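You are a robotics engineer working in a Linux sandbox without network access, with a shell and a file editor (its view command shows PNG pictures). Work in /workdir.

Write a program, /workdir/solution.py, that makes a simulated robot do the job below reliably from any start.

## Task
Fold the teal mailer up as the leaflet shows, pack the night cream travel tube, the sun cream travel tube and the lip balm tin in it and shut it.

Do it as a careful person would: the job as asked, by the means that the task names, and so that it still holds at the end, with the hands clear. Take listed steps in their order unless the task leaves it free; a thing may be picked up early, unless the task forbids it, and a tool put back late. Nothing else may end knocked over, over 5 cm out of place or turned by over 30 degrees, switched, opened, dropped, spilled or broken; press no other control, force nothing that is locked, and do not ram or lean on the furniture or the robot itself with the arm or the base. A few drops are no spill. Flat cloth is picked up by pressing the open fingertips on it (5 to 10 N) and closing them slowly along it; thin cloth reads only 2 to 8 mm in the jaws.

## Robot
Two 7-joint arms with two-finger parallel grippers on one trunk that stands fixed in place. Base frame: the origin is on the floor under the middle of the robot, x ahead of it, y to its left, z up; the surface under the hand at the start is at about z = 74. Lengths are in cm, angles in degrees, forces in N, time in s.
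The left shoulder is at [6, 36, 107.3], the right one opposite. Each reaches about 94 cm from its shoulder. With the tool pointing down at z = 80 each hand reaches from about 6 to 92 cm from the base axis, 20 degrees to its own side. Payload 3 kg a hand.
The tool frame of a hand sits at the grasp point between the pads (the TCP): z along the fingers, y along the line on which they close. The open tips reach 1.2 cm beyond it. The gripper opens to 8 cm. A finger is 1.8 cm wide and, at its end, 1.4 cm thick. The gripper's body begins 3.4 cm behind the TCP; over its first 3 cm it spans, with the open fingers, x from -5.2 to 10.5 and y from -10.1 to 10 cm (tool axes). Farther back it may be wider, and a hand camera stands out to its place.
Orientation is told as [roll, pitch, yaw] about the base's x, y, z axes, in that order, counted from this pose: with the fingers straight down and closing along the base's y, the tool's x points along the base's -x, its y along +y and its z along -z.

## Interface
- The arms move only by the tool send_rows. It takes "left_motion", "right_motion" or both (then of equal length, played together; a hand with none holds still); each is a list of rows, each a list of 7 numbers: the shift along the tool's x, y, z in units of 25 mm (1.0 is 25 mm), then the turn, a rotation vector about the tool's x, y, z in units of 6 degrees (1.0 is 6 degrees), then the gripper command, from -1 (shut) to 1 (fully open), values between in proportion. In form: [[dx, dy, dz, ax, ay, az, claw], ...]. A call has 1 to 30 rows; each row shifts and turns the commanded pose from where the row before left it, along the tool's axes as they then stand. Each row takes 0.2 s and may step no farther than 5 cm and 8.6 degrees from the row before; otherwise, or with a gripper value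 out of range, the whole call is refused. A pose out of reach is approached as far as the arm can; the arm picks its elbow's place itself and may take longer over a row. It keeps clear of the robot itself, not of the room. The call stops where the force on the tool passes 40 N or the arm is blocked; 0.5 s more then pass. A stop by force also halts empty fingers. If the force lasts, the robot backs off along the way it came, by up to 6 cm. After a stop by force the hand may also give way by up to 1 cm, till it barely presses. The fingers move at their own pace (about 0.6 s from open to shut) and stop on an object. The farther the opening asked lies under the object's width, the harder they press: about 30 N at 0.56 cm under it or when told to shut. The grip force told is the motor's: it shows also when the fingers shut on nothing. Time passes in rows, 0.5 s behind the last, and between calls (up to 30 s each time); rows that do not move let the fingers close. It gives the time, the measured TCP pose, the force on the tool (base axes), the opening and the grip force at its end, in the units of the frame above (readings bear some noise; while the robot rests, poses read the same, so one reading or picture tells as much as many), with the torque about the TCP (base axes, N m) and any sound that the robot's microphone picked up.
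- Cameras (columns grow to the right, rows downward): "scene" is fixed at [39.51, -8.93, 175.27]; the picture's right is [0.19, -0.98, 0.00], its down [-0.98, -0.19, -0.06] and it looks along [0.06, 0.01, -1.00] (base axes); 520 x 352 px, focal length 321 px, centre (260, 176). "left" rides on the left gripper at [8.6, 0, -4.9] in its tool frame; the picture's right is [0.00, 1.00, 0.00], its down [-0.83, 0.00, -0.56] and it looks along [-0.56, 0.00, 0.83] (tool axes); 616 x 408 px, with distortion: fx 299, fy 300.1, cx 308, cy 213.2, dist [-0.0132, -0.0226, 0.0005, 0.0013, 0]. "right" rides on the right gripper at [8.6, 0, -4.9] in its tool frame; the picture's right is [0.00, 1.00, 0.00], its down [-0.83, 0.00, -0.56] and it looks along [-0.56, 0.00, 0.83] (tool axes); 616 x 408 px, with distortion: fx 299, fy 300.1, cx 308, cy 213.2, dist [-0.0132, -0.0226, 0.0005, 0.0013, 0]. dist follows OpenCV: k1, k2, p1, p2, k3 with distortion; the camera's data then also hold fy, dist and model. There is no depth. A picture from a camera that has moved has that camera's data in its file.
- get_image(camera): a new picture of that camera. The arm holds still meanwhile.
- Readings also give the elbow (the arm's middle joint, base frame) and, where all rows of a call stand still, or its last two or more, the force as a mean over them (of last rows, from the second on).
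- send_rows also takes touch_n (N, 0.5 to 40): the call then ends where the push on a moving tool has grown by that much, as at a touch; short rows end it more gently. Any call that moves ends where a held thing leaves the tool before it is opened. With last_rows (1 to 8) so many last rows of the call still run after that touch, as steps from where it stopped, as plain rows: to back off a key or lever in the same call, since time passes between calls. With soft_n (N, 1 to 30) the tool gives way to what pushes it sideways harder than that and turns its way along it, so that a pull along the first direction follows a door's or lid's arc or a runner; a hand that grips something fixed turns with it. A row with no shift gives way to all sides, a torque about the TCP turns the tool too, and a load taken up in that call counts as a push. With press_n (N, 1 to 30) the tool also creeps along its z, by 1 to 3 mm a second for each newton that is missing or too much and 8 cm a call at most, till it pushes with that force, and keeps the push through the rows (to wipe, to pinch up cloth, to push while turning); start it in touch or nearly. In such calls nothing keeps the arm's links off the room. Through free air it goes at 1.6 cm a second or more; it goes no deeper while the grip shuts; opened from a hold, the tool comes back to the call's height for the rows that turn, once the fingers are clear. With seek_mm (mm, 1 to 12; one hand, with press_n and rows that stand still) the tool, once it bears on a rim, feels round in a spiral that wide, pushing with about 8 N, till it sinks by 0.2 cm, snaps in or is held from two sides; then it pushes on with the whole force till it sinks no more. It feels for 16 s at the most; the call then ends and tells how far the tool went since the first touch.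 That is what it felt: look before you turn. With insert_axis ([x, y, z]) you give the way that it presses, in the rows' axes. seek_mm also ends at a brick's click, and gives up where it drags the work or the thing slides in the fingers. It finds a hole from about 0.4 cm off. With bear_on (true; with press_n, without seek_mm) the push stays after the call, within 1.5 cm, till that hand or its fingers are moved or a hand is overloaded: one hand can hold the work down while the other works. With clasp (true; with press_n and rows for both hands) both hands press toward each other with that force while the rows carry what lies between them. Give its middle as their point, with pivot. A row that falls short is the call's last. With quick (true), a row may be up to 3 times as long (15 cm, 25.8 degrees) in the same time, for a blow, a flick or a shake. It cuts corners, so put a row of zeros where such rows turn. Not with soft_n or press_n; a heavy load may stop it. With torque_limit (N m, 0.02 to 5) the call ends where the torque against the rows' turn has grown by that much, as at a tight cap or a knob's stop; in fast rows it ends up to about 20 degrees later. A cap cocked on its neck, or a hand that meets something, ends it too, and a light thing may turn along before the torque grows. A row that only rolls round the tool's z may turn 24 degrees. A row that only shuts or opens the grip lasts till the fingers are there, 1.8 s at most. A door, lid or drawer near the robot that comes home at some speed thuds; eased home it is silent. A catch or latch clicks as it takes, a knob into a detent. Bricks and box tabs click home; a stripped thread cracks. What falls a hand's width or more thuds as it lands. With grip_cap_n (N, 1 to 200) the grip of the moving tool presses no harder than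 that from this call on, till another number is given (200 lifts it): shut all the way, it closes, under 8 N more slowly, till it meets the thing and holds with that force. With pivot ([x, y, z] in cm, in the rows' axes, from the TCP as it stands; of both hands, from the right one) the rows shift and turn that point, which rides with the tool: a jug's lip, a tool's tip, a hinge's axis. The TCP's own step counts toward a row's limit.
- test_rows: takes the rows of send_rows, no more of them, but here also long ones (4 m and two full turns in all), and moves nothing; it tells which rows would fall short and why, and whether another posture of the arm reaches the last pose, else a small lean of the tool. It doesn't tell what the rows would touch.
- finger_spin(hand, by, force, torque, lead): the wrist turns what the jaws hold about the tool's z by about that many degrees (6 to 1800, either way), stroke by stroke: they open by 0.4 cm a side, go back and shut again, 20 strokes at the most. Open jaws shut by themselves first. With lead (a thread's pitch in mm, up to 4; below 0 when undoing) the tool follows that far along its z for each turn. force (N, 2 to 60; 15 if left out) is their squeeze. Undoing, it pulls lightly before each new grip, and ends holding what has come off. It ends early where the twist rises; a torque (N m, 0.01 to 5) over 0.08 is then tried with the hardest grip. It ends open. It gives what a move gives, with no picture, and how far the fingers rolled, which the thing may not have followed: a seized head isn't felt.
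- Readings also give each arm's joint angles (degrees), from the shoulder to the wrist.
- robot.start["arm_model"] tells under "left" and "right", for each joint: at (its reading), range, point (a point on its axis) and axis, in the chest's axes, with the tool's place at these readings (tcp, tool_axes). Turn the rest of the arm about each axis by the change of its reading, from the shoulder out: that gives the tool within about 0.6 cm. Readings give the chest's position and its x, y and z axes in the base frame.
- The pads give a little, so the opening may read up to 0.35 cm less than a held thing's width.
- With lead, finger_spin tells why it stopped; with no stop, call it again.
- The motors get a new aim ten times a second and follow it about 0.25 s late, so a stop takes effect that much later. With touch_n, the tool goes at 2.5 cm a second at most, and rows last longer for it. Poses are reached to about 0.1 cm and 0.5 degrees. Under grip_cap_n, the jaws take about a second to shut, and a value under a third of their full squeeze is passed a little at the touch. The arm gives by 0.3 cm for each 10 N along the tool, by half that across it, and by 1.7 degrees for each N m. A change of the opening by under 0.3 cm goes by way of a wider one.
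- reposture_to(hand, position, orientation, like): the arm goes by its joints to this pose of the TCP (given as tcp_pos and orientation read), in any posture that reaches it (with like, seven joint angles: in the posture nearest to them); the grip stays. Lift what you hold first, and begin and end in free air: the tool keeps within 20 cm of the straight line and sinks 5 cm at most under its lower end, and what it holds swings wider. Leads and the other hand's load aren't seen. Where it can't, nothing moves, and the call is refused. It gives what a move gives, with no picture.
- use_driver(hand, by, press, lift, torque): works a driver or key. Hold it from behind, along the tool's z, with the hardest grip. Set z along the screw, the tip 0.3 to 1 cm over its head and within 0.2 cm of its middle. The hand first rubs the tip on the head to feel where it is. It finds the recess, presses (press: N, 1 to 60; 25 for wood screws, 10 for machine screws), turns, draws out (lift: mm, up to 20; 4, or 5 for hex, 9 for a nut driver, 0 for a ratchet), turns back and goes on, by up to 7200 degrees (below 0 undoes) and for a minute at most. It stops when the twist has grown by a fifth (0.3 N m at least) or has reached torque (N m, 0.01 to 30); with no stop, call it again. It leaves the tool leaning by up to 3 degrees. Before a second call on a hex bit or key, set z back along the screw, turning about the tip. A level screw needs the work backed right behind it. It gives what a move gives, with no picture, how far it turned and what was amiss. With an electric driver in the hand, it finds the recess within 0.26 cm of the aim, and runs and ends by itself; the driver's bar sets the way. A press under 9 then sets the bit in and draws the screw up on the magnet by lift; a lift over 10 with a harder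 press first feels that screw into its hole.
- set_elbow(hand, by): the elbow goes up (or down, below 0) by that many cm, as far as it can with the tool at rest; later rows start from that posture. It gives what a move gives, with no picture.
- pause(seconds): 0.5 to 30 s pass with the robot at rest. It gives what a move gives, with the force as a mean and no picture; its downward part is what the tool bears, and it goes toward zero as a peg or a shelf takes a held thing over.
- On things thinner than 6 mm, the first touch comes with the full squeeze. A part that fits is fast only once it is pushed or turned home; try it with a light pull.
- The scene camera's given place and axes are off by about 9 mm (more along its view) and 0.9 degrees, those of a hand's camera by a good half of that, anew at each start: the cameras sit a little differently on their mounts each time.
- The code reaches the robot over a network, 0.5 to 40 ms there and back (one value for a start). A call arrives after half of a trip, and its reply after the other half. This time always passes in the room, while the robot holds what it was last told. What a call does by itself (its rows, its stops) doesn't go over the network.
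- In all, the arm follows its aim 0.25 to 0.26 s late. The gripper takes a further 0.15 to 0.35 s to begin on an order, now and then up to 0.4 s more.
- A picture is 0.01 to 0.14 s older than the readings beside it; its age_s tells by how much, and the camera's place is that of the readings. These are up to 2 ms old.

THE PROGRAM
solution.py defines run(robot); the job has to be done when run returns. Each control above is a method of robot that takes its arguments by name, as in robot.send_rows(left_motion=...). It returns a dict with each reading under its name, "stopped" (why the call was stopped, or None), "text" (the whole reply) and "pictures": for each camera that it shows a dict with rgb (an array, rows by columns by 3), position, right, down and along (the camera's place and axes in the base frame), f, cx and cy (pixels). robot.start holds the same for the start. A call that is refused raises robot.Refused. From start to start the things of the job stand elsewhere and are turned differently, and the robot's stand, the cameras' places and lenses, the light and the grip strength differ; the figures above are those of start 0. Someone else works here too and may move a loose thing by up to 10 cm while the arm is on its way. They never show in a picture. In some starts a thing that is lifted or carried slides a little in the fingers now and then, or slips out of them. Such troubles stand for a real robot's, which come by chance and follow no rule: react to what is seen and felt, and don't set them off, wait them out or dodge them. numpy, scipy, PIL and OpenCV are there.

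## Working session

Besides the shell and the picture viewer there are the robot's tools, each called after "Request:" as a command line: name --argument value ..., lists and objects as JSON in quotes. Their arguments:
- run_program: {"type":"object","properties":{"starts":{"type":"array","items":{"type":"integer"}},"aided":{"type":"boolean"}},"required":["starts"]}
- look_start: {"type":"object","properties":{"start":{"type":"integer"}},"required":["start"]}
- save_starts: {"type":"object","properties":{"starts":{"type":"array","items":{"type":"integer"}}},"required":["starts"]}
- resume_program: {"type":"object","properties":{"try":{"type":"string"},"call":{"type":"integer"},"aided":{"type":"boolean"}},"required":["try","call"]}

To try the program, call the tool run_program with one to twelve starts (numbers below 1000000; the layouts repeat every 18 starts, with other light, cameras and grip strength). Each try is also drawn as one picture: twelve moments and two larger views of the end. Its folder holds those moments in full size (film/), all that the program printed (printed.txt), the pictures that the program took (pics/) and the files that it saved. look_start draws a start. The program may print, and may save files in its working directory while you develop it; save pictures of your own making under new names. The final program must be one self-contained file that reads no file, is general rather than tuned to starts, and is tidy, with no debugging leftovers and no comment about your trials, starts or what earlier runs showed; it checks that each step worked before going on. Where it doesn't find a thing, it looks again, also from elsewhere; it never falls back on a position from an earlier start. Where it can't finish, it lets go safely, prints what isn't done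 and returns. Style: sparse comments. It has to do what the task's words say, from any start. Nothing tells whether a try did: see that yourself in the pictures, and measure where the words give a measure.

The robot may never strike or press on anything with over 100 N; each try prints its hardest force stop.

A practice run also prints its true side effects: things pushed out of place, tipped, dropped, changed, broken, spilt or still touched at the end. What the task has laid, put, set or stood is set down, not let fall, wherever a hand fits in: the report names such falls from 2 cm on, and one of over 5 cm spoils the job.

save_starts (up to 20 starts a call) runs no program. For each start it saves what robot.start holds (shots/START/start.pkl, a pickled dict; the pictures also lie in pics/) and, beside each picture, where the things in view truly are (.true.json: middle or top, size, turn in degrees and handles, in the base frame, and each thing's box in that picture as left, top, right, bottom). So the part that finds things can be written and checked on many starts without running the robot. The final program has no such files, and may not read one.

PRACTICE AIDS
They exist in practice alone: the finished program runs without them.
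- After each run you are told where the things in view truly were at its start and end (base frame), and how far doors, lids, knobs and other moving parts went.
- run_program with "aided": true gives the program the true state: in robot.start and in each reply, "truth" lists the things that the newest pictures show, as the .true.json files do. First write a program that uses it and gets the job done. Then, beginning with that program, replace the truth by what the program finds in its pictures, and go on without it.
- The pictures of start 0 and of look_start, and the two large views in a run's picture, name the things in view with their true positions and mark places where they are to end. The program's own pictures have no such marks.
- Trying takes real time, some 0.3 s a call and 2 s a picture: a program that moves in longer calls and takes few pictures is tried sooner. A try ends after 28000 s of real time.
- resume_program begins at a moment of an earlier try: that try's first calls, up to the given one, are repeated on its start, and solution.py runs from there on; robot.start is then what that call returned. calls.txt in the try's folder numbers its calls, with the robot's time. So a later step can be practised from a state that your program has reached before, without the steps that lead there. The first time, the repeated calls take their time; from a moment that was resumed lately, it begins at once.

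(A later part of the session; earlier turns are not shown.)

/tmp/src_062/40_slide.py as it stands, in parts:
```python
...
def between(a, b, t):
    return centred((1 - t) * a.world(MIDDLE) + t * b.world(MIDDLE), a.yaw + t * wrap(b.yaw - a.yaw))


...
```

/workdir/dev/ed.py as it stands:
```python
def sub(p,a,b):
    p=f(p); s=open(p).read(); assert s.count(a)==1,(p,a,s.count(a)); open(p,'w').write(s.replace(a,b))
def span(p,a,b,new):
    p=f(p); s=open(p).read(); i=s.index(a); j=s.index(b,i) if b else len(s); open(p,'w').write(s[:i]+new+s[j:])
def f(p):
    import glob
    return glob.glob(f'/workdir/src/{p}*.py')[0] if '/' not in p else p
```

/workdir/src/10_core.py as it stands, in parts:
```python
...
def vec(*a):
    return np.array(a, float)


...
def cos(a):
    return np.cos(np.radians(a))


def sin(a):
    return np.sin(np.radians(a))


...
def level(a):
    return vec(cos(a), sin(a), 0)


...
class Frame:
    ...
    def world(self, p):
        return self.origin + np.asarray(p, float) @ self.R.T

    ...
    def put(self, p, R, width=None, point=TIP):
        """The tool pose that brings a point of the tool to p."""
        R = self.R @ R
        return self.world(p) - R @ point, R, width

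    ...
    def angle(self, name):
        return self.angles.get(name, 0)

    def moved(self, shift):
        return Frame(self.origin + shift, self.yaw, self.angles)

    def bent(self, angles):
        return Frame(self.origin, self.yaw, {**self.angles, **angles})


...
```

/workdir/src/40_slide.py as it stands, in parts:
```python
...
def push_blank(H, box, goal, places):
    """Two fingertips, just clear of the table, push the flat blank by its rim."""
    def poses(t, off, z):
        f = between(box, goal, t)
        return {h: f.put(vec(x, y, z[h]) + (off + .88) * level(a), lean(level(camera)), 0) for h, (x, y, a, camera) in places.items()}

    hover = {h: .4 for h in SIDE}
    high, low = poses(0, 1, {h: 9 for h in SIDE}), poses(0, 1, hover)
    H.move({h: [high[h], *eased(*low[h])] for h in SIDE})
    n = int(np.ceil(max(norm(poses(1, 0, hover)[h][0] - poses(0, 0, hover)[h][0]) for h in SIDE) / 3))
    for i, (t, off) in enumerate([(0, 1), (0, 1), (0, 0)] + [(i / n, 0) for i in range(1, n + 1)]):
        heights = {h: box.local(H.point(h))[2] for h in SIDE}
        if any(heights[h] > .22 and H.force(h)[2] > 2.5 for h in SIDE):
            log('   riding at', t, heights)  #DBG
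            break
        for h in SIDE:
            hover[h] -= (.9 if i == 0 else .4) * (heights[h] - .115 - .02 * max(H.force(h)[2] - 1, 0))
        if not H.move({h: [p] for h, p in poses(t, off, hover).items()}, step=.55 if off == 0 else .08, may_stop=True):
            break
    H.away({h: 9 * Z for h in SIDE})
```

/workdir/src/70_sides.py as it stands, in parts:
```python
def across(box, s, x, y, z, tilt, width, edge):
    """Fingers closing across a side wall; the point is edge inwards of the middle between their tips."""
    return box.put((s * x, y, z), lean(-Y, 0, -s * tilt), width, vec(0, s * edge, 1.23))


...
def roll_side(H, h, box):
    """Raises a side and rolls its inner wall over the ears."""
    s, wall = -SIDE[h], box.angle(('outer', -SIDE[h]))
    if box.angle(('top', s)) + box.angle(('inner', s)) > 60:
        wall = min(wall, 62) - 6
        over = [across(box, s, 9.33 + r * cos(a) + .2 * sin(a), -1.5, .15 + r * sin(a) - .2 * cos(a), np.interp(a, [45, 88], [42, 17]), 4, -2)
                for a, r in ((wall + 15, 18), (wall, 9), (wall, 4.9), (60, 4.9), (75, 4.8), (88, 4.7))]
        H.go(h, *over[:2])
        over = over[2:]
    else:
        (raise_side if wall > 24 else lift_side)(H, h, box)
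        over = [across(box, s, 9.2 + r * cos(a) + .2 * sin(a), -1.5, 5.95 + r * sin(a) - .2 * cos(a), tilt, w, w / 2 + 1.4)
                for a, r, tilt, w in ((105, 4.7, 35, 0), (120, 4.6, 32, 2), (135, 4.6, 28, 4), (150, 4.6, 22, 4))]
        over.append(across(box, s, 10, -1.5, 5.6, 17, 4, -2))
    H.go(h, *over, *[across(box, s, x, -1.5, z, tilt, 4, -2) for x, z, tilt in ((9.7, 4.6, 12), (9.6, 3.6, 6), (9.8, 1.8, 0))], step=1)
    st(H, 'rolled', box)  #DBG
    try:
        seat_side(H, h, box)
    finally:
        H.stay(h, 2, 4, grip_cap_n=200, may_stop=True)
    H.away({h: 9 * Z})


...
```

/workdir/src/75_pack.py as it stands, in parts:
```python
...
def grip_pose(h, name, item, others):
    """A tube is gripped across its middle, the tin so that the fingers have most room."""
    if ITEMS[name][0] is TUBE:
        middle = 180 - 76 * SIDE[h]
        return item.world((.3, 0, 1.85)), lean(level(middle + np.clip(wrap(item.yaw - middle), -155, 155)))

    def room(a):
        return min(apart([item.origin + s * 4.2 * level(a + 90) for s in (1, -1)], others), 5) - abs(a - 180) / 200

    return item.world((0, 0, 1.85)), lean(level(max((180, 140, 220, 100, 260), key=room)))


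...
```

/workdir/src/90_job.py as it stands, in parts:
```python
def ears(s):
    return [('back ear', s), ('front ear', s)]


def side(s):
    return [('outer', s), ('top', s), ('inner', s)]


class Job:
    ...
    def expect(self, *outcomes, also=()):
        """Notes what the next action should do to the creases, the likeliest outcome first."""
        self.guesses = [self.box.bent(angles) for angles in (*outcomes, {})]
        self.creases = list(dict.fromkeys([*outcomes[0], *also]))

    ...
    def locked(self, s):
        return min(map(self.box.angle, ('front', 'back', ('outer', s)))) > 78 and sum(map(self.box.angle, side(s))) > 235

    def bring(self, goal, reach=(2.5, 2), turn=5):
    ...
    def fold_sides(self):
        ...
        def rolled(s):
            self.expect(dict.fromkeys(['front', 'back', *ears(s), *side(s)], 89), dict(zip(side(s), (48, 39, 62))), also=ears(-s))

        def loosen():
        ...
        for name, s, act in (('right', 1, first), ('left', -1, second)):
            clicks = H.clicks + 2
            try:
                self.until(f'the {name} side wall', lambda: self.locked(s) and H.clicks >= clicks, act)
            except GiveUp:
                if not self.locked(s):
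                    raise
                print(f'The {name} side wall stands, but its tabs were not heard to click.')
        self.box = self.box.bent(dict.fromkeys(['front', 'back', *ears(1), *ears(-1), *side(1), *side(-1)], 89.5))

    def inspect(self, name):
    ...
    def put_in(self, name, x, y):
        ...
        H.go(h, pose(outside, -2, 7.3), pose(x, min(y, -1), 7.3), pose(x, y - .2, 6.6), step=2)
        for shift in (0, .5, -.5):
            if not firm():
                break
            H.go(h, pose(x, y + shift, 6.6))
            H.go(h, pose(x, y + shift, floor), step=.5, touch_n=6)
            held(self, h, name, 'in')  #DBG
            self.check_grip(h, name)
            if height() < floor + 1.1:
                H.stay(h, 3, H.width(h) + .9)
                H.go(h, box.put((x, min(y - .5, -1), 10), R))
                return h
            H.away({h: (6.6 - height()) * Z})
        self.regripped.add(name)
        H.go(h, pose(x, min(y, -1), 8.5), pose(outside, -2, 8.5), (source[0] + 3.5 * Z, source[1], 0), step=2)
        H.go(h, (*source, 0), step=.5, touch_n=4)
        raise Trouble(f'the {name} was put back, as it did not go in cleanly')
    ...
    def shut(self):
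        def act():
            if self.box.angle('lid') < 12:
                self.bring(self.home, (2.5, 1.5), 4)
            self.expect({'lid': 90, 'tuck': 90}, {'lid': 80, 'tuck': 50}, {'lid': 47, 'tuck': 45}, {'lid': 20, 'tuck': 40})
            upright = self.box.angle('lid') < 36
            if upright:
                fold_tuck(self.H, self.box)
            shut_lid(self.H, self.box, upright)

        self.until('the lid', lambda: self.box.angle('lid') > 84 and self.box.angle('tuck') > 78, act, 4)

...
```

```bash
cd /workdir && for k in 43 51; do Q=1 dev/L 068 $k '' 200 | grep -B4 -A10 'night gripped w0.0'; done; grep -n -i -E 'night|side effect|slip|drop' runs/068_start43/printed.txt runs/068_start51/printed.txt; sed -n '28,40p' runs/068_start43/calls.txt
```

```text
 resync left [0.08 -0.22 -0.41] [-0.1 -0.3 0.2]
[30] look [57. -15.6] 0.6 fit0.99 mis0.003 err[-0.1 -0.1] 0.6
== clearing the night cream tube away t=48
[32] night at [55. 28.8] 152 like0.97 err[0.3 -0.1] 1
[35] night gripped w0.00 fz19.8 inhand[0.4 -0.3 2.2] tilt98
!! trouble the night cream tube is not in the fingers
[35] trouble l:[-1.6 44.5 1.7] f[0.6 -1.1 19.8] w0.00 r:[-6.3 -20.3 28.8] f[-0.6 -0.7 -0.1] w7.92 M[57.1, -15.5, 74.1],0.0,0 
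[43] look [57. -15.6] 0.5 fit1.00 mis0.003 err[-0.1 -0.1] 0.5
== clearing the night cream tube away t=67
[45] night at [54.6 28.7] 153 like0.97 err[0.2 -0.1] 1
[48] night gripped w2.96 fz-0.2 inhand[-0.1 0.1 1.2] tilt98
[49] night parked w2.96 fz0.0 inhand[-0.1 0. 1.2] tilt97
[52] night at [55.7 36.8] 177 like0.96 err[0.3 -0.1] -0
 resync left [-0.12 -0.37 0.12] [-0.3 0.1 -0.2]
[55] look [57. -15.6] 0.5 fit1.00 mis0.003 err[-0.1 -0.1] 0.5
--
[295] look [54.7 -0.4] -89.3 fit0.89 mis0.008 err[0.2 -0.1] -0.3 L=-1/nan
== packing the night cream tube t=582
 inspect night cream tube 0.0 0
[300] night at [55.6 36.8] 177 like0.97 err[0.2 -0.1] -0
[303] night gripped w0.01 fz16.3 inhand[0.4 0.2 2.1] tilt98
!! trouble the night cream tube is not in the fingers
[303] trouble l:[-37.3 1.6 1.7] f[0.5 2.9 16.3] w0.01 r:[25.9 -3.1 28.6] f[-0.2 -0.8 0.5] w8.01 M[54.5, -0.3, 74.1],-89.0,0 lo=90 rt=90
[311] look [54.7 -0.4] -89.3 fit0.90 mis0.008 err[0.2 -0.1] -0.3 L=-1/nan
== packing the night cream tube t=608
 inspect night cream tube 0.0 0
[316] night at [55.5 37.] 179 like0.97 err[0.2 -0.1] 0
[319] night gripped w2.91 fz0.1 inhand[-0.3 0. 1.2] tilt98
[323] night seat 84 80 w2.91 fz-0.1 inhand[-0.3 0.1 1.2] tilt95
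 (325) stopped in row 12 (left hand): the force on the tool changed by as much as was asked; the commanded pose now lies on the row's line, as far along as the tool got
[325] night in w2.91 fz0.7 inhand[-0.2 0. 1.2] tilt95 box[-4.1 -0.4 2.2]
runs/068_start51/printed.txt:1:Trouble with clearing the night cream tube away: the night cream tube is not in the fingers
runs/068_start51/printed.txt:2:Trouble with packing the night cream tube: the night cream tube is not in the fingers
28 49.2 s send_rows
29 49.3 s get_image
30 49.4 s get_image
31 53.5 s send_rows
32 53.5 s get_image
33 54.9 s send_rows
34 56.7 s send_rows
35 58.7 s send_rows
36 61.6 s send_rows
37 63.1 s send_rows
38 64.9 s send_rows
39 65.0 s get_image
40 68.8 s send_rows
```

```bash
cd /workdir && cat > /tmp/e.py <<'E'
exec(open('dev/ed.py').read())
sub('90',"""        return min(map(self.box.angle, ('front', 'back', ('outer', s)))) > 78 and sum(map(self.box.angle, side(s))) > 235
""","""        outer, top, inner = map(self.box.angle, side(s))
        return min(self.box.angle('front'), self.box.angle('back') + 6, outer) > 78 and top + inner > 60
""")
sub('90',"""            self.expect(dict.fromkeys(['front', 'back', *ears(s), *side(s)], 89), dict(zip(side(s), (48, 39, 62))), also=ears(-s))
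""","""            upright = dict.fromkeys(['front', 'back', *ears(s), *side(s)], 89)
            self.expect(upright, {**upright, 'back': 83}, dict(zip(side(s), (48, 39, 62))), also=ears(-s))
""")
sub('90',"""        self.box = self.box.bent(dict.fromkeys(['front', 'back', *ears(1), *ears(-1), *side(1), *side(-1)], 89.5))
""","""        lid = self.box.angle('lid') + self.box.angle('back') - 89.5
        self.box = self.box.bent({**dict.fromkeys(['front', 'back', *ears(1), *ears(-1), *side(1), *side(-1)], 89.5), 'lid': lid})
""")
sub('90',"self.box.angle('lid') > 84 and self.box.angle('tuck') > 78","self.box.angle('lid') > 84 and self.box.angle('lid') + self.box.angle('tuck') > 164")
sub('40','''    """Two fingertips, just clear of the table, push the flat blank by its rim."""
    def poses(t, off, z):
        f = between(box, goal, t)
        return {h: f.put(vec(x, y, z[h]) + (off + .88) * level(a)''','''    """Two fingertips, just clear of the table, push the flat blank by its rim; opposed ones leave it play, lest it buckle."""
    play = .2 * max(-cos(places['left'][2] - places['right'][2]), 0)

    def poses(t, off, z):
        f = between(box, goal, t)
        return {h: f.put(vec(x, y, z[h]) + (off + play + .88) * level(a)''')
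sub('70',"""        (raise_side if wall > 24 else lift_side)(H, h, box)
        over = [across(box, s, 9.2 + r * cos(a) + .2 * sin(a), -1.5, 5.95""","""        # The braced lid may lean in over the box, so the hand keeps further forward.
        clear = box.moved(box.R @ Y * -14 * sin(np.clip(box.angle('lid') - 3, 0, 6)) * (s > 0))
        (raise_side if wall > 24 else lift_side)(H, h, clear)
        over = [across(clear, s, 9.2 + r * cos(a) + .2 * sin(a), -1.5, 5.95""")
sub('75',"item.world((.3, 0, 1.85))","item.world((.7, 0, 1.7))")
sub('75',"A tube is gripped across its middle, the tin","A tube is gripped low, below its widest line, the tin")
E
python3 /tmp/e.py && dev/b && grep -n "survey z" runs/068_start51/log.txt && cat dev/mock.py | head -40
```

```text
3:survey z 74.01 vision 73.94 edge 40.625 0.0 0.9750636132315522
import sys,pickle,re,copy,os
os.makedirs('/tmp/mock',exist_ok=True); os.chdir('/tmp/mock')
import glob
src=''.join(open(f).read() for f in sorted(glob.glob('/workdir/src/*.py')))
src='\n'.join(l for l in src.split('\n') if not l.rstrip().endswith('#DBG'))
exec(src)
class Mock:
    class Refused(Exception): pass
    def __init__(s):
        s.start=pickle.load(open('/workdir/shots/0/start.pkl','rb')); s.r=dict(s.start); s.t=0; s.hold=None
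        s.P={h:(vec(*s.r[h+'_tcp_pos']),DOWN.copy()) for h in SIDE}
    def out(s):
        for h,(p,R) in s.P.items():
            s.r[h+'_tcp_pos']=p.tolist(); s.r[h+'_orientation']=Rotation.from_matrix(R@DOWN).as_euler('xyz',degrees=True).tolist()
        s.r['stopped']=None; s.r['text']=''; s.r['time_s']=s.t; return dict(s.r)
    def send_rows(s,left_motion=None,right_motion=None,**o):
        for h,m in (('left',left_motion),('right',right_motion)):
            for r in m or []:
                assert norm(r[:3])*2.5<=5.001 and norm(r[3:6])*6<=8.6,(r)
                p,R=s.P[h]; s.P[h]=p+R@np.array(r[:3])*2.5,R@from_rotvec(np.array(r[3:6])*6)
                s.r[h+'_gripper_width']=max((r[6]+1)*4,s.hold or .3)
        s.t+=.5+.2*len(left_motion or right_motion); return s.out()
    def reposture_to(s,hand,position,orientation,like):
        s.P[hand]=vec(*position),Rotation.from_euler('xyz',orientation,degrees=True).as_matrix()@DOWN; return s.out()
    def get_image(s,camera):
        d=dict(s.start['pictures'][camera]); p,R=s.P[camera]; d['position']=p+R@CAMERA_AT
        for k,a in zip(('right','down','along'),(R@CAMERA_AXES).T): d[k]=a
        return dict(pictures={camera:d},text='',stopped=None)
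if __name__=='__main__':
    M=Mock(); J=Job(M); J.box=J.home=Frame((54,0,74),-90,dict(front=89,back=89)); J.look=lambda:None
    J.items={n:Frame((55,y,74),180) for n,y in zip(SLOTS,(40,-40,50))}; J.find=lambda n,v=():J.items[n]
    def once(what,done,act,tries=4):
        if what=='moving the mailer': return
        done(); t=M.t; act(); print(what,round(M.t-t))
    J.until=once; J.bring=lambda *a:None
    for h in SIDE: J.fold_ears(h)
    J.fold_sides()
    for n in SLOTS: M.hold=ITEMS[n][2]; J.pack(n)
    M.hold=None
    for h in SIDE: J.fold_wing(h)
```

```bash
cd /workdir && sed -i 's/if height() < floor + 1.1:/if height() < floor + 1:/' src/90_job.py && dev/b && python3 dev/mock.py | tr '\n' ';'
```

```text
the left ears 39;the right ears 38;loosening the right side 22;the right side wall 128;the left side wall 68;packing the lip balm tin 31;packing the sun cream tube 23;packing the night cream tube 26;the left wing 30;the right wing 27;the lid 35;
```

Request:
run_program --starts '[63,64,65,66,67,68,69,70,71,72,73,49]' --aided true

```text
start 63: the program ran to its end; ended at 850 s after 428 calls; force stops 1, the hardest at 40 N; side effects: none; picture: runs/069_start63/film.png
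truly, at the start (base frame, cm): teal mailer middle [53.3, 2.2, 74.1], turned -68.0 degrees; night cream travel tube middle [66.6, 26.1, 74.8], turned -108.0 degrees; teal mailer inside top [53.6, 2.4, 74.3], turned -68.0 degrees; sun cream travel tube middle [61.2, -31.1, 74.8], turned -68.0 degrees; lip balm tin middle [64.9, -21.7, 74.9], turned -180.0 degrees; teal mailer left back ear middle [56.7, 16.0, 74.1], turned to 0.0 degrees (shut 90.0, open 0.0); teal mailer left inner wall middle [46.5, 19.1, 74.1], turned to 0.0 degrees (shut 90.0, open 0.0); teal mailer left wall top middle [47.6, 16.3, 74.1], turned to 0.0 degrees (shut 90.0, open 0.0); teal mailer left outer wall middle [48.8, 13.5, 74.1], turned to -0.0 degrees (shut 90.0, open 0.0); teal mailer left lid wing middle [65.0, 18.0, 74.1], turned to 0.0 degrees (shut 90.0, open 0.0); teal mailer right inner wall middle [60.1, -14.7, 74.1], turned to 0.0 degrees (shut 90.0, open 0.0); teal mailer right wall top middle [58.9, -11.8, 74.1], turned to 0.0 degrees (shut 90.0, open 0.0); teal mailer back wall middle [61.1, 5.4, 74.1], turned to -0.0 degrees (shut 90.0, open 0.0); teal mailer left front ear middle [41.3, 9.8, 74.1], turned to -0.0 degrees (shut 90.0, open 0.0); teal mailer right outer wall middle [57.8, -9.0, 74.1], turned to -0.0 degrees (shut 90.0, open 0.0); teal mailer right front ear middle [49.9, -11.5, 74.1], turned to -0.0 degrees (shut 90.0, open 0.0)
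truly, at the end (base frame, cm): teal mailer right wall top middle [55.1, -9.0, 79.7], turned to 86.2 degrees (shut 90.0, open 0.0); teal mailer left wall top middle [54.2, 9.0, 79.7], turned to 89.1 degrees (shut 90.0, open 0.0); teal mailer right outer wall middle [55.1, -9.3, 76.9], turned to 89.5 degrees (shut 90.0, open 0.0); teal mailer left outer wall middle [54.2, 9.4, 76.9], turned to 89.5 degrees (shut 90.0, open 0.0); teal mailer right lid wing middle [55.0, -8.0, 77.5], turned to 95.7 degrees (shut 90.0, open 0.0); teal mailer right inner wall middle [55.1, -8.6, 77.0], turned to 93.1 degrees (shut 90.0, open 0.0); teal mailer left lid wing middle [54.2, 8.0, 77.5], turned to 95.8 degrees (shut 90.0, open 0.0); teal mailer left inner wall middle [54.2, 8.7, 77.0], turned to 90.2 degrees (shut 90.0, open 0.0); teal mailer lid middle [54.7, 0.0, 79.5], turned to 90.5 degrees (shut 90.0, open 0.0); teal mailer front wall middle [48.9, -0.3, 76.9], turned to 89.0 degrees (shut 90.0, open 0.0); teal mailer back wall middle [60.2, 0.3, 76.9], turned to 91.4 degrees (shut 90.0, open 0.0)
truly, parts that move: teal mailer left back ear turns from 90 (shut) to 0 (open) degrees: 0 at the start, 0 to 90.1 on the way, 89.5 at the end; teal mailer left inner wall turns from 90 (shut) to 0 (open) degrees: 0 at the start, 0 to 110.7 on the way, 90.2 at the end; teal mailer left wall top turns from 90 (shut) to 0 (open) degrees: 0 at the start, 0 to 99.1 on the way, 89.1 at the end; teal mailer left outer wall turns from 90 (shut) to 0 (open) degrees: -0 at the start, -0.1 to 90.5 on the way, 89.5 at the end; teal mailer left lid wing turns from 90 (shut) to 0 (open) degrees: 0 at the start, -4 to 172 on the way, 95.8 at the end; teal mailer right inner wall turns from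 90 (shut) to 0 (open) degrees: 0 at the start, 0 to 114.7 on the way, 93.1 at the end; teal mailer right wall top turns from 90 (shut) to 0 (open) degrees: 0 at the start, 0 to 87.8 on the way, 86.2 at the end; teal mailer back wall turns from 90 (shut) to 0 (open) degrees: -0 at the start, -0.3 to 114.3 on the way, 91.4 at the end
The mailer is folded, packed and shut.

start 64: the program ran to its end; ended at 731 s after 365 calls; force stops 0; side effects: none; picture: runs/069_start64/film.png
truly, at the start (base frame, cm): teal mailer middle [52.9, -13.6, 74.1], turned -13.0 degrees; night cream travel tube middle [59.5, 15.6, 74.8], turned -112.0 degrees; teal mailer inside top [53.0, -13.2, 74.3], turned -13.0 degrees; sun cream travel tube middle [48.1, -29.6, 74.8], turned -81.0 degrees; lip balm tin middle [63.2, -42.8, 74.9], turned 177.0 degrees; teal mailer left lid wing middle [46.7, 5.0, 74.1], turned to 0.0 degrees (shut 90.0, open 0.0); teal mailer lid middle [56.6, 2.6, 74.1], turned to -0.0 degrees (shut 90.0, open 0.0); teal mailer tuck flap middle [58.4, 10.3, 74.1], turned to -0.0 degrees (shut 90.0, open 0.0); teal mailer back wall middle [54.8, -5.4, 74.1], turned to -0.0 degrees (shut 90.0, open 0.0); teal mailer left back ear middle [43.6, -3.0, 74.1], turned to 0.0 degrees (shut 90.0, open 0.0); teal mailer right lid wing middle [66.6, 0.4, 74.1], turned to 0.0 degrees (shut 90.0, open 0.0); teal mailer right back ear middle [65.9, -8.1, 74.1], turned to 0.0 degrees (shut 90.0, open 0.0); teal mailer left outer wall middle [41.1, -10.9, 74.1], turned to -0.0 degrees (shut 90.0, open 0.0); teal mailer left wall top middle [38.1, -10.2, 74.1], turned to -0.0 degrees (shut 90.0, open 0.0); teal mailer left inner wall middle [35.1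, -9.6, 74.1], turned to -0.0 degrees (shut 90.0, open 0.0); teal mailer right outer wall middle [64.7, -16.3, 74.1], turned to -0.0 degrees (shut 90.0, open 0.0)
truly, at the end (base frame, cm): teal mailer left wall top middle [53.2, 9.1, 79.7], turned to 88.8 degrees (shut 90.0, open 0.0); teal mailer right wall top middle [53.9, -8.9, 79.7], turned to 88.6 degrees (shut 90.0, open 0.0); teal mailer left outer wall middle [53.2, 9.5, 76.9], turned to 89.5 degrees (shut 90.0, open 0.0); teal mailer right outer wall middle [53.9, -9.2, 76.9], turned to 89.5 degrees (shut 90.0, open 0.0); teal mailer left lid wing middle [53.3, 8.1, 77.4], turned to 95.0 degrees (shut 90.0, open 0.0); teal mailer left inner wall middle [53.3, 8.8, 77.0], turned to 90.4 degrees (shut 90.0, open 0.0); teal mailer right lid wing middle [53.8, -7.9, 77.4], turned to 95.3 degrees (shut 90.0, open 0.0); teal mailer right inner wall middle [53.9, -8.5, 77.0], turned to 90.6 degrees (shut 90.0, open 0.0); teal mailer lid middle [53.6, 0.1, 79.4], turned to 91.0 degrees (shut 90.0, open 0.0); teal mailer front wall middle [47.9, -0.1, 76.9], turned to 89.0 degrees (shut 90.0, open 0.0); teal mailer back wall middle [59.1, 0.3, 76.9], turned to 91.4 degrees (shut 90.0, open 0.0)
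truly, parts that move: teal mailer left lid wing turns from 90 (shut) to 0 (open) degrees: 0 at the start, -4.5 to 172 on the way, 95 at the end; teal mailer lid turns from 90 (shut) to 0 (open) degrees: -0 at the start, -1.4 to 91 on the way, 91 at the end; teal mailer tuck flap turns from 90 (shut) to 0 (open) degrees: -0 at the start, -0 to 120.4 on the way, 88.5 at the end; teal mailer back wall turns from 90 (shut) to 0 (open) degrees: -0 at the start, -0.3 to 114.4 on the way, 91.4 at the end; teal mailer left back ear turns from 90 (shut) to 0 (open) degrees: 0 at the start, 0 to 90.1 on the way, 89.5 at the end; teal mailer right lid wing turns from 90 (shut) to 0 (open) degrees: 0 at the start, 0 to 172 on the way, 95.3 at the end; teal mailer right back ear turns from 90 (shut) to 0 (open) degrees: 0 at the start, 0 to 91.6 on the way, 89.5 at the end; teal mailer left outer wall turns from 90 (shut) to 0 (open) degrees: -0 at the start, -0.8 to 90.5 on the way, 89.5 at the end
The mailer is folded, packed and shut.

start 65: the program ran to its end; ended at 793 s after 395 calls; force stops 0; side effects: none; picture: runs/069_start65/film.png
truly, at the start (base frame, cm): teal mailer middle [59.4, -3.1, 74.1], turned 35.0 degrees; night cream travel tube middle [66.4, 30.7, 74.8], turned -110.0 degrees; teal mailer inside top [59.2, -2.8, 74.3], turned 35.0 degrees; sun cream travel tube middle [52.1, -34.6, 74.8], turned -108.0 degrees; lip balm tin middle [76.5, -19.4, 74.9], turned -125.0 degrees; teal mailer right lid wing middle [58.1, 16.5, 74.1], turned to 0.0 degrees (shut 90.0, open 0.0); teal mailer right back ear middle [64.0, 10.3, 74.1], turned to 0.0 degrees (shut 90.0, open 0.0); teal mailer right inner wall middle [74.3, 7.4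, 74.1], turned to 0.0 degrees (shut 90.0, open 0.0); teal mailer right wall top middle [71.8, 5.6, 74.1], turned to 0.0 degrees (shut 90.0, open 0.0); teal mailer right outer wall middle [69.3, 3.9, 74.1], turned to -0.0 degrees (shut 90.0, open 0.0); teal mailer lid middle [49.8, 10.5, 74.1], turned to -0.0 degrees (shut 90.0, open 0.0); teal mailer tuck flap middle [45.3, 16.9, 74.1], turned to -0.0 degrees (shut 90.0, open 0.0); teal mailer back wall middle [54.5, 3.8, 74.1], turned to -0.0 degrees (shut 90.0, open 0.0); teal mailer left front ear middle [54.8, -16.5, 74.1], turned to -0.0 degrees (shut 90.0, open 0.0); teal mailer right front ear middle [73.5, -3.3, 74.1], turned to -0.0 degrees (shut 90.0, open 0.0); teal mailer front wall middle [64.2, -9.9, 74.1], turned to 0.0 degrees (shut 90.0, open 0.0)
truly, at the end (base frame, cm): teal mailer right wall top middle [54.0, -8.7, 79.7], turned to 87.2 degrees (shut 90.0, open 0.0); teal mailer left wall top middle [53.5, 9.4, 79.7], turned to 89.0 degrees (shut 90.0, open 0.0); teal mailer left outer wall middle [53.5, 9.7, 76.9], turned to 89.5 degrees (shut 90.0, open 0.0); teal mailer right outer wall middle [54.0, -9.0, 76.9], turned to 89.5 degrees (shut 90.0, open 0.0); teal mailer right lid wing middle [54.0, -7.6, 77.4], turned to 96.0 degrees (shut 90.0, open 0.0); teal mailer left lid wing middle [53.5, 8.3, 77.4], turned to 96.2 degrees (shut 90.0, open 0.0); teal mailer right inner wall middle [54.0, -8.3, 77.0], turned to 92.1 degrees (shut 90.0, open 0.0); teal mailer left inner wall middle [53.5, 9.0, 77.0], turned to 90.3 degrees (shut 90.0, open 0.0); teal mailer lid middle [53.8, 0.4, 79.4], turned to 91.0 degrees (shut 90.0, open 0.0); teal mailer front wall middle [48.1, 0.2, 76.9], turned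 to 89.0 degrees (shut 90.0, open 0.0); teal mailer back wall middle [59.3, 0.5, 76.9], turned to 91.4 degrees (shut 90.0, open 0.0)
truly, parts that move: teal mailer right lid wing turns from 90 (shut) to 0 (open) degrees: 0 at the start, 0 to 172 on the way, 96 at the end; teal mailer right back ear turns from 90 (shut) to 0 (open) degrees: 0 at the start, 0 to 91.5 on the way, 89.5 at the end; teal mailer right inner wall turns from 90 (shut) to 0 (open) degrees: 0 at the start, 0 to 110.9 on the way, 92.1 at the end; teal mailer right wall top turns from 90 (shut) to 0 (open) degrees: 0 at the start, 0 to 88.7 on the way, 87.2 at the end; teal mailer right outer wall turns from 90 (shut) to 0 (open) degrees: -0 at the start, -0 to 90.5 on the way, 89.5 at the end; teal mailer lid turns from 90 (shut) to 0 (open) degrees: -0 at the start, -1.7 to 91 on the way, 91 at the end; teal mailer tuck flap turns from 90 (shut) to 0 (open) degrees: -0 at the start, -0 to 114.1 on the way, 88.5 at the end; teal mailer back wall turns from 90 (shut) to 0 (open) degrees: -0 at the start, -0.3 to 114.9 on the way, 91.4 at the end
The mailer is folded, packed and shut.

start 66: the program ran to its end; ended at 739 s after 364 calls; force stops 0; side effects: none; picture: runs/069_start66/film.png
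truly, at the start (base frame, cm): teal mailer middle [55.5, -6.1, 74.1], turned -40.0 degrees; night cream travel tube middle [56.7, 30.5, 74.8], turned -50.0 degrees; teal mailer inside top [55.8, -5.8, 74.3], turned -40.0 degrees; sun cream travel tube middle [59.4, -28.4, 74.8], turned -99.0 degrees; lip balm tin middle [58.0, -37.9, 74.9], turned -2.0 degrees; teal mailer left lid wing middle [58.5, 13.2, 74.1], turned to 0.0 degrees (shut 90.0, open 0.0); teal mailer tuck flap middle [71.3, 12.6, 74.1], turned to -0.0 degrees (shut 90.0, open 0.0); teal mailer lid middle [66.3, 6.6, 74.1], turned to -0.0 degrees (shut 90.0, open 0.0); teal mailer left back ear middle [52.1, 7.6, 74.1], turned to 0.0 degrees (shut 90.0, open 0.0); teal mailer back wall middle [60.9, 0.3, 74.1], turned to -0.0 degrees (shut 90.0, open 0.0); teal mailer right lid wing middle [74.1, 0.1, 74.1], turned to 0.0 degrees (shut 90.0, open 0.0); teal mailer right front ear middle [58.9, -19.9, 74.1], turned to -0.0 degrees (shut 90.0, open 0.0); teal mailer left outer wall middle [46.3, 1.7, 74.1], turned to -0.0 degrees (shut 90.0, open 0.0); teal mailer front wall middle [50.1, -12.5, 74.1], turned to 0.0 degrees (shut 90.0, open 0.0); teal mailer left wall top middle [43.9, 3.7, 74.1], turned to 0.0 degrees (shut 90.0, open 0.0); teal mailer right back ear middle [69.6, -7.2, 74.1], turned to 0.0 degrees (shut 90.0, open 0.0)
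truly, at the end (base frame, cm): teal mailer right wall top middle [54.0, -9.2, 79.7], turned to 87.4 degrees (shut 90.0, open 0.0); teal mailer left wall top middle [53.6, 8.8, 79.7], turned to 88.5 degrees (shut 90.0, open 0.0); teal mailer right outer wall middle [54.0, -9.6, 76.9], turned to 89.5 degrees (shut 90.0, open 0.0); teal mailer left outer wall middle [53.6, 9.1, 76.9], turned to 89.5 degrees (shut 90.0, open 0.0); teal mailer right lid wing middle [54.0, -8.2, 77.4], turned to 95.7 degrees (shut 90.0, open 0.0); teal mailer right inner wall middle [54.0, -8.9, 77.0], turned to 91.8 degrees (shut 90.0, open 0.0); teal mailer left lid wing middle [53.6, 7.8, 77.4], turned to 95.8 degrees (shut 90.0, open 0.0); teal mailer left inner wall middle [53.6, 8.4, 77.0], turned to 90.8 degrees (shut 90.0, open 0.0); teal mailer lid middle [53.8, -0.2, 79.4], turned to 91.0 degrees (shut 90.0, open 0.0); teal mailer front wall middle [48.1, -0.4, 76.9], turned to 89.0 degrees (shut 90.0, open 0.0); teal mailer back wall middle [59.4, -0.1, 76.9], turned to 91.4 degrees (shut 90.0, open 0.0)
truly, parts that move: teal mailer left lid wing turns from 90 (shut) to 0 (open) degrees: 0 at the start, -6.6 to 172 on the way, 95.8 at the end; teal mailer tuck flap turns from 90 (shut) to 0 (open) degrees: -0 at the start, -0 to 118.4 on the way, 88.5 at the end; teal mailer lid turns from 90 (shut) to 0 (open) degrees: -0 at the start, -1.4 to 91 on the way, 91 at the end; teal mailer left back ear turns from 90 (shut) to 0 (open) degrees: 0 at the start, 0 to 90.1 on the way, 89.5 at the end; teal mailer back wall turns from 90 (shut) to 0 (open) degrees: -0 at the start, -0.1 to 113.8 on the way, 91.4 at the end; teal mailer right lid wing turns from 90 (shut) to 0 (open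) degrees: 0 at the start, 0 to 172 on the way, 95.7 at the end; teal mailer right front ear turns from 90 (shut) to 0 (open) degrees: -0 at the start, -1.8 to 164.5 on the way, 89.5 at the end; teal mailer left outer wall turns from 90 (shut) to 0 (open) degrees: -0 at the start, -0.6 to 90.5 on the way, 89.5 at the end
The mailer is folded, packed and shut.

start 67: the program ran to its end; ended at 792 s after 392 calls; force stops 0; side effects: none; picture: runs/069_start67/film.png
truly, at the start (base frame, cm): teal mailer middle [62.6, 5.1, 74.1], turned -13.0 degrees; night cream travel tube middle [51.4, 37.2, 74.8], turned -84.0 degrees; teal mailer inside top [62.6, 5.5, 74.3], turned -13.0 degrees; sun cream travel tube middle [50.7, -17.5, 74.8], turned -82.0 degrees; lip balm tin middle [67.4, -21.0, 74.9], turned -5.0 degrees; teal mailer front wall middle [60.7, -3.1, 74.1], turned to 0.0 degrees (shut 90.0, open 0.0); teal mailer left lid wing middle [56.4, 23.7, 74.1], turned to 0.0 degrees (shut 90.0, open 0.0); teal mailer right front ear middle [71.9, -5.6, 74.1], turned to -0.0 degrees (shut 90.0, open 0.0); teal mailer left front ear middle [49.5, -0.4, 74.1], turned to -0.0 degrees (shut 90.0, open 0.0); teal mailer tuck flap middle [68.0, 29.0, 74.1], turned to -0.0 degrees (shut 90.0, open 0.0); teal mailer lid middle [66.3, 21.3, 74.1], turned to -0.0 degrees (shut 90.0, open 0.0); teal mailer left back ear middle [53.2, 15.7, 74.1], turned to 0.0 degrees (shut 90.0, open 0.0); teal mailer back wall middle [64.4, 13.3, 74.1], turned to -0.0 degrees (shut 90.0, open 0.0); teal mailer right outer wall middle [74.4, 2.4, 74.1], turned to -0.0 degrees (shut 90.0, open 0.0); teal mailer left outer wall middle [50.8, 7.8, 74.1], turned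 to -0.0 degrees (shut 90.0, open 0.0); teal mailer right wall top middle [77.4, 1.7, 74.1], turned to 0.0 degrees (shut 90.0, open 0.0)
truly, at the end (base frame, cm): teal mailer middle [54.9, 0.0, 74.1], turned -89.0 degrees; teal mailer right wall top middle [55.0, -9.0, 79.7], turned to 88.6 degrees (shut 90.0, open 0.0); teal mailer left wall top middle [54.7, 9.1, 79.7], turned to 88.7 degrees (shut 90.0, open 0.0); teal mailer right outer wall middle [55.0, -9.3, 76.9], turned to 89.5 degrees (shut 90.0, open 0.0); teal mailer right lid wing middle [54.9, -7.9, 77.6], turned to 96.3 degrees (shut 90.0, open 0.0); teal mailer right inner wall middle [55.0, -8.6, 77.0], turned to 90.6 degrees (shut 90.0, open 0.0); teal mailer left outer wall middle [54.7, 9.4, 76.9], turned to 89.5 degrees (shut 90.0, open 0.0); teal mailer left lid wing middle [54.7, 8.0, 77.6], turned to 95.7 degrees (shut 90.0, open 0.0); teal mailer left inner wall middle [54.7, 8.7, 77.0], turned to 90.6 degrees (shut 90.0, open 0.0); teal mailer lid middle [54.9, 0.0, 79.6], turned to 89.6 degrees (shut 90.0, open 0.0); teal mailer front wall middle [49.2, -0.1, 76.9], turned to 89.0 degrees (shut 90.0, open 0.0); teal mailer back wall middle [60.4, 0.1, 76.9], turned to 91.4 degrees (shut 90.0, open 0.0)
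truly, parts that move: teal mailer front wall turns from 90 (shut) to 0 (open) degrees: 0 at the start, -0.1 to 134.6 on the way, 89 at the end; teal mailer left lid wing turns from 90 (shut) to 0 (open) degrees: 0 at the start, -12.5 to 172 on the way, 95.7 at the end; teal mailer right front ear turns from 90 (shut) to 0 (open) degrees: -0 at the start, -0.7 to 162.9 on the way, 89.5 at the end; teal mailer left front ear turns from 90 (shut) to 0 (open) degrees: -0 at the start, -0.7 to 163.7 on the way, 89.5 at the end; teal mailer tuck flap turns from 90 (shut) to 0 (open) degrees: -0 at the start, -0.1 to 116.9 on the way, 90 at the end; teal mailer lid turns from 90 (shut) to 0 (open) degrees: -0 at the start, -1.3 to 89.6 on the way, 89.6 at the end; teal mailer left back ear turns from 90 (shut) to 0 (open) degrees: 0 at the start, 0 to 90 on the way, 89.5 at the end; teal mailer back wall turns from 90 (shut) to 0 (open) degrees: -0 at the start, -0.3 to 114 on the way, 91.4 at the end
Trouble with clearing the lip balm tin away: the lip balm tin is not in the fingers
The mailer is folded, packed and shut.

start 68: the program ran to its end; ended at 765 s after 382 calls; force stops 0; side effects: none; picture: runs/069_start68/film.png
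truly, at the start (base frame, cm): teal mailer middle [61.5, -6.7, 74.1], turned 47.0 degrees; night cream travel tube middle [70.6, 33.6, 74.8], turned -106.0 degrees; teal mailer inside top [61.2, -6.4, 74.3], turned 47.0 degrees; sun cream travel tube middle [70.1, -22.7, 74.8], turned -88.0 degrees; lip balm tin middle [62.2, -37.3, 74.9], turned -138.0 degrees; teal mailer left inner wall middle [49.1, -20.0, 74.1], turned to 0.0 degrees (shut 90.0, open 0.0); teal mailer left wall top middle [51.2, -17.8, 74.1], turned to 0.0 degrees (shut 90.0, open 0.0); teal mailer left outer wall middle [53.3, -15.5, 74.1], turned to -0.0 degrees (shut 90.0, open 0.0); teal mailer left front ear middle [59.7, -20.7, 74.1], turned to -0.0 degrees (shut 90.0, open 0.0); teal mailer left back ear middle [47.6, -9.4, 74.1], turned to 0.0 degrees (shut 90.0, open 0.0); teal mailer right lid wing middle [56.2, 12.2, 74.1], turned to 0.0 degrees (shut 90.0, open 0.0); teal mailer tuck flap middle [43.6, 10.0, 74.1], turned to -0.0 degrees (shut 90.0, open 0.0); teal mailer lid middle [49.4, 4.7, 74.1], turned to -0.0 degrees (shut 90.0, open 0.0); teal mailer right back ear middle [63.3, 7.3, 74.1], turned to 0.0 degrees (shut 90.0, open 0.0); teal mailer front wall middle [67.6, -12.4, 74.1], turned to 0.0 degrees (shut 90.0, open 0.0); teal mailer back wall middle [55.4, -0.9, 74.1], turned to -0.0 degrees (shut 90.0, open 0.0)
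truly, at the end (base frame, cm): teal mailer right wall top middle [55.8, -8.8, 79.7], turned to 88.8 degrees (shut 90.0, open 0.0); teal mailer left wall top middle [55.5, 9.3, 79.7], turned to 89.2 degrees (shut 90.0, open 0.0); teal mailer right outer wall middle [55.8, -9.1, 76.9], turned to 89.5 degrees (shut 90.0, open 0.0); teal mailer left outer wall middle [55.5, 9.6, 76.9], turned to 89.5 degrees (shut 90.0, open 0.0); teal mailer right lid wing middle [55.8, -7.7, 77.4], turned to 96.0 degrees (shut 90.0, open 0.0); teal mailer right inner wall middle [55.8, -8.4, 77.0], turned to 90.4 degrees (shut 90.0, open 0.0); teal mailer left lid wing middle [55.5, 8.3, 77.4], turned to 95.2 degrees (shut 90.0, open 0.0); teal mailer left inner wall middle [55.5, 8.9, 77.0], turned to 90.0 degrees (shut 90.0, open 0.0); teal mailer lid middle [55.7, 0.2, 79.4], turned to 91.0 degrees (shut 90.0, open 0.0); teal mailer front wall middle [50.0, 0.2, 76.9], turned to 89.0 degrees (shut 90.0, open 0.0); teal mailer back wall middle [61.2, 0.3, 76.9], turned to 91.4 degrees (shut 90.0, open 0.0)
truly, parts that move: teal mailer left inner wall turns from 90 (shut) to 0 (open) degrees: 0 at the start, -0.8 to 109.1 on the way, 90 at the end; teal mailer left wall top turns from 90 (shut) to 0 (open) degrees: 0 at the start, -0.9 to 99.2 on the way, 89.2 at the end; teal mailer left outer wall turns from 90 (shut) to 0 (open) degrees: -0 at the start, -0.4 to 90.5 on the way, 89.5 at the end; teal mailer left front ear turns from 90 (shut) to 0 (open) degrees: -0 at the start, -0.2 to 162.3 on the way, 89.5 at the end; teal mailer left back ear turns from 90 (shut) to 0 (open) degrees: 0 at the start, 0 to 90 on the way, 89.5 at the end; teal mailer right lid wing turns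 from 90 (shut) to 0 (open) degrees: 0 at the start, 0 to 172 on the way, 96 at the end; teal mailer tuck flap turns from 90 (shut) to 0 (open) degrees: -0 at the start, -0.1 to 117.6 on the way, 88.6 at the end; teal mailer lid turns from 90 (shut) to 0 (open) degrees: -0 at the start, -2.4 to 91 on the way, 91 at the end
The mailer is folded, packed and shut.

start 69: the program ran to its end; ended at 740 s after 377 calls; force stops 0; side effects: none; picture: runs/069_start69/film.png
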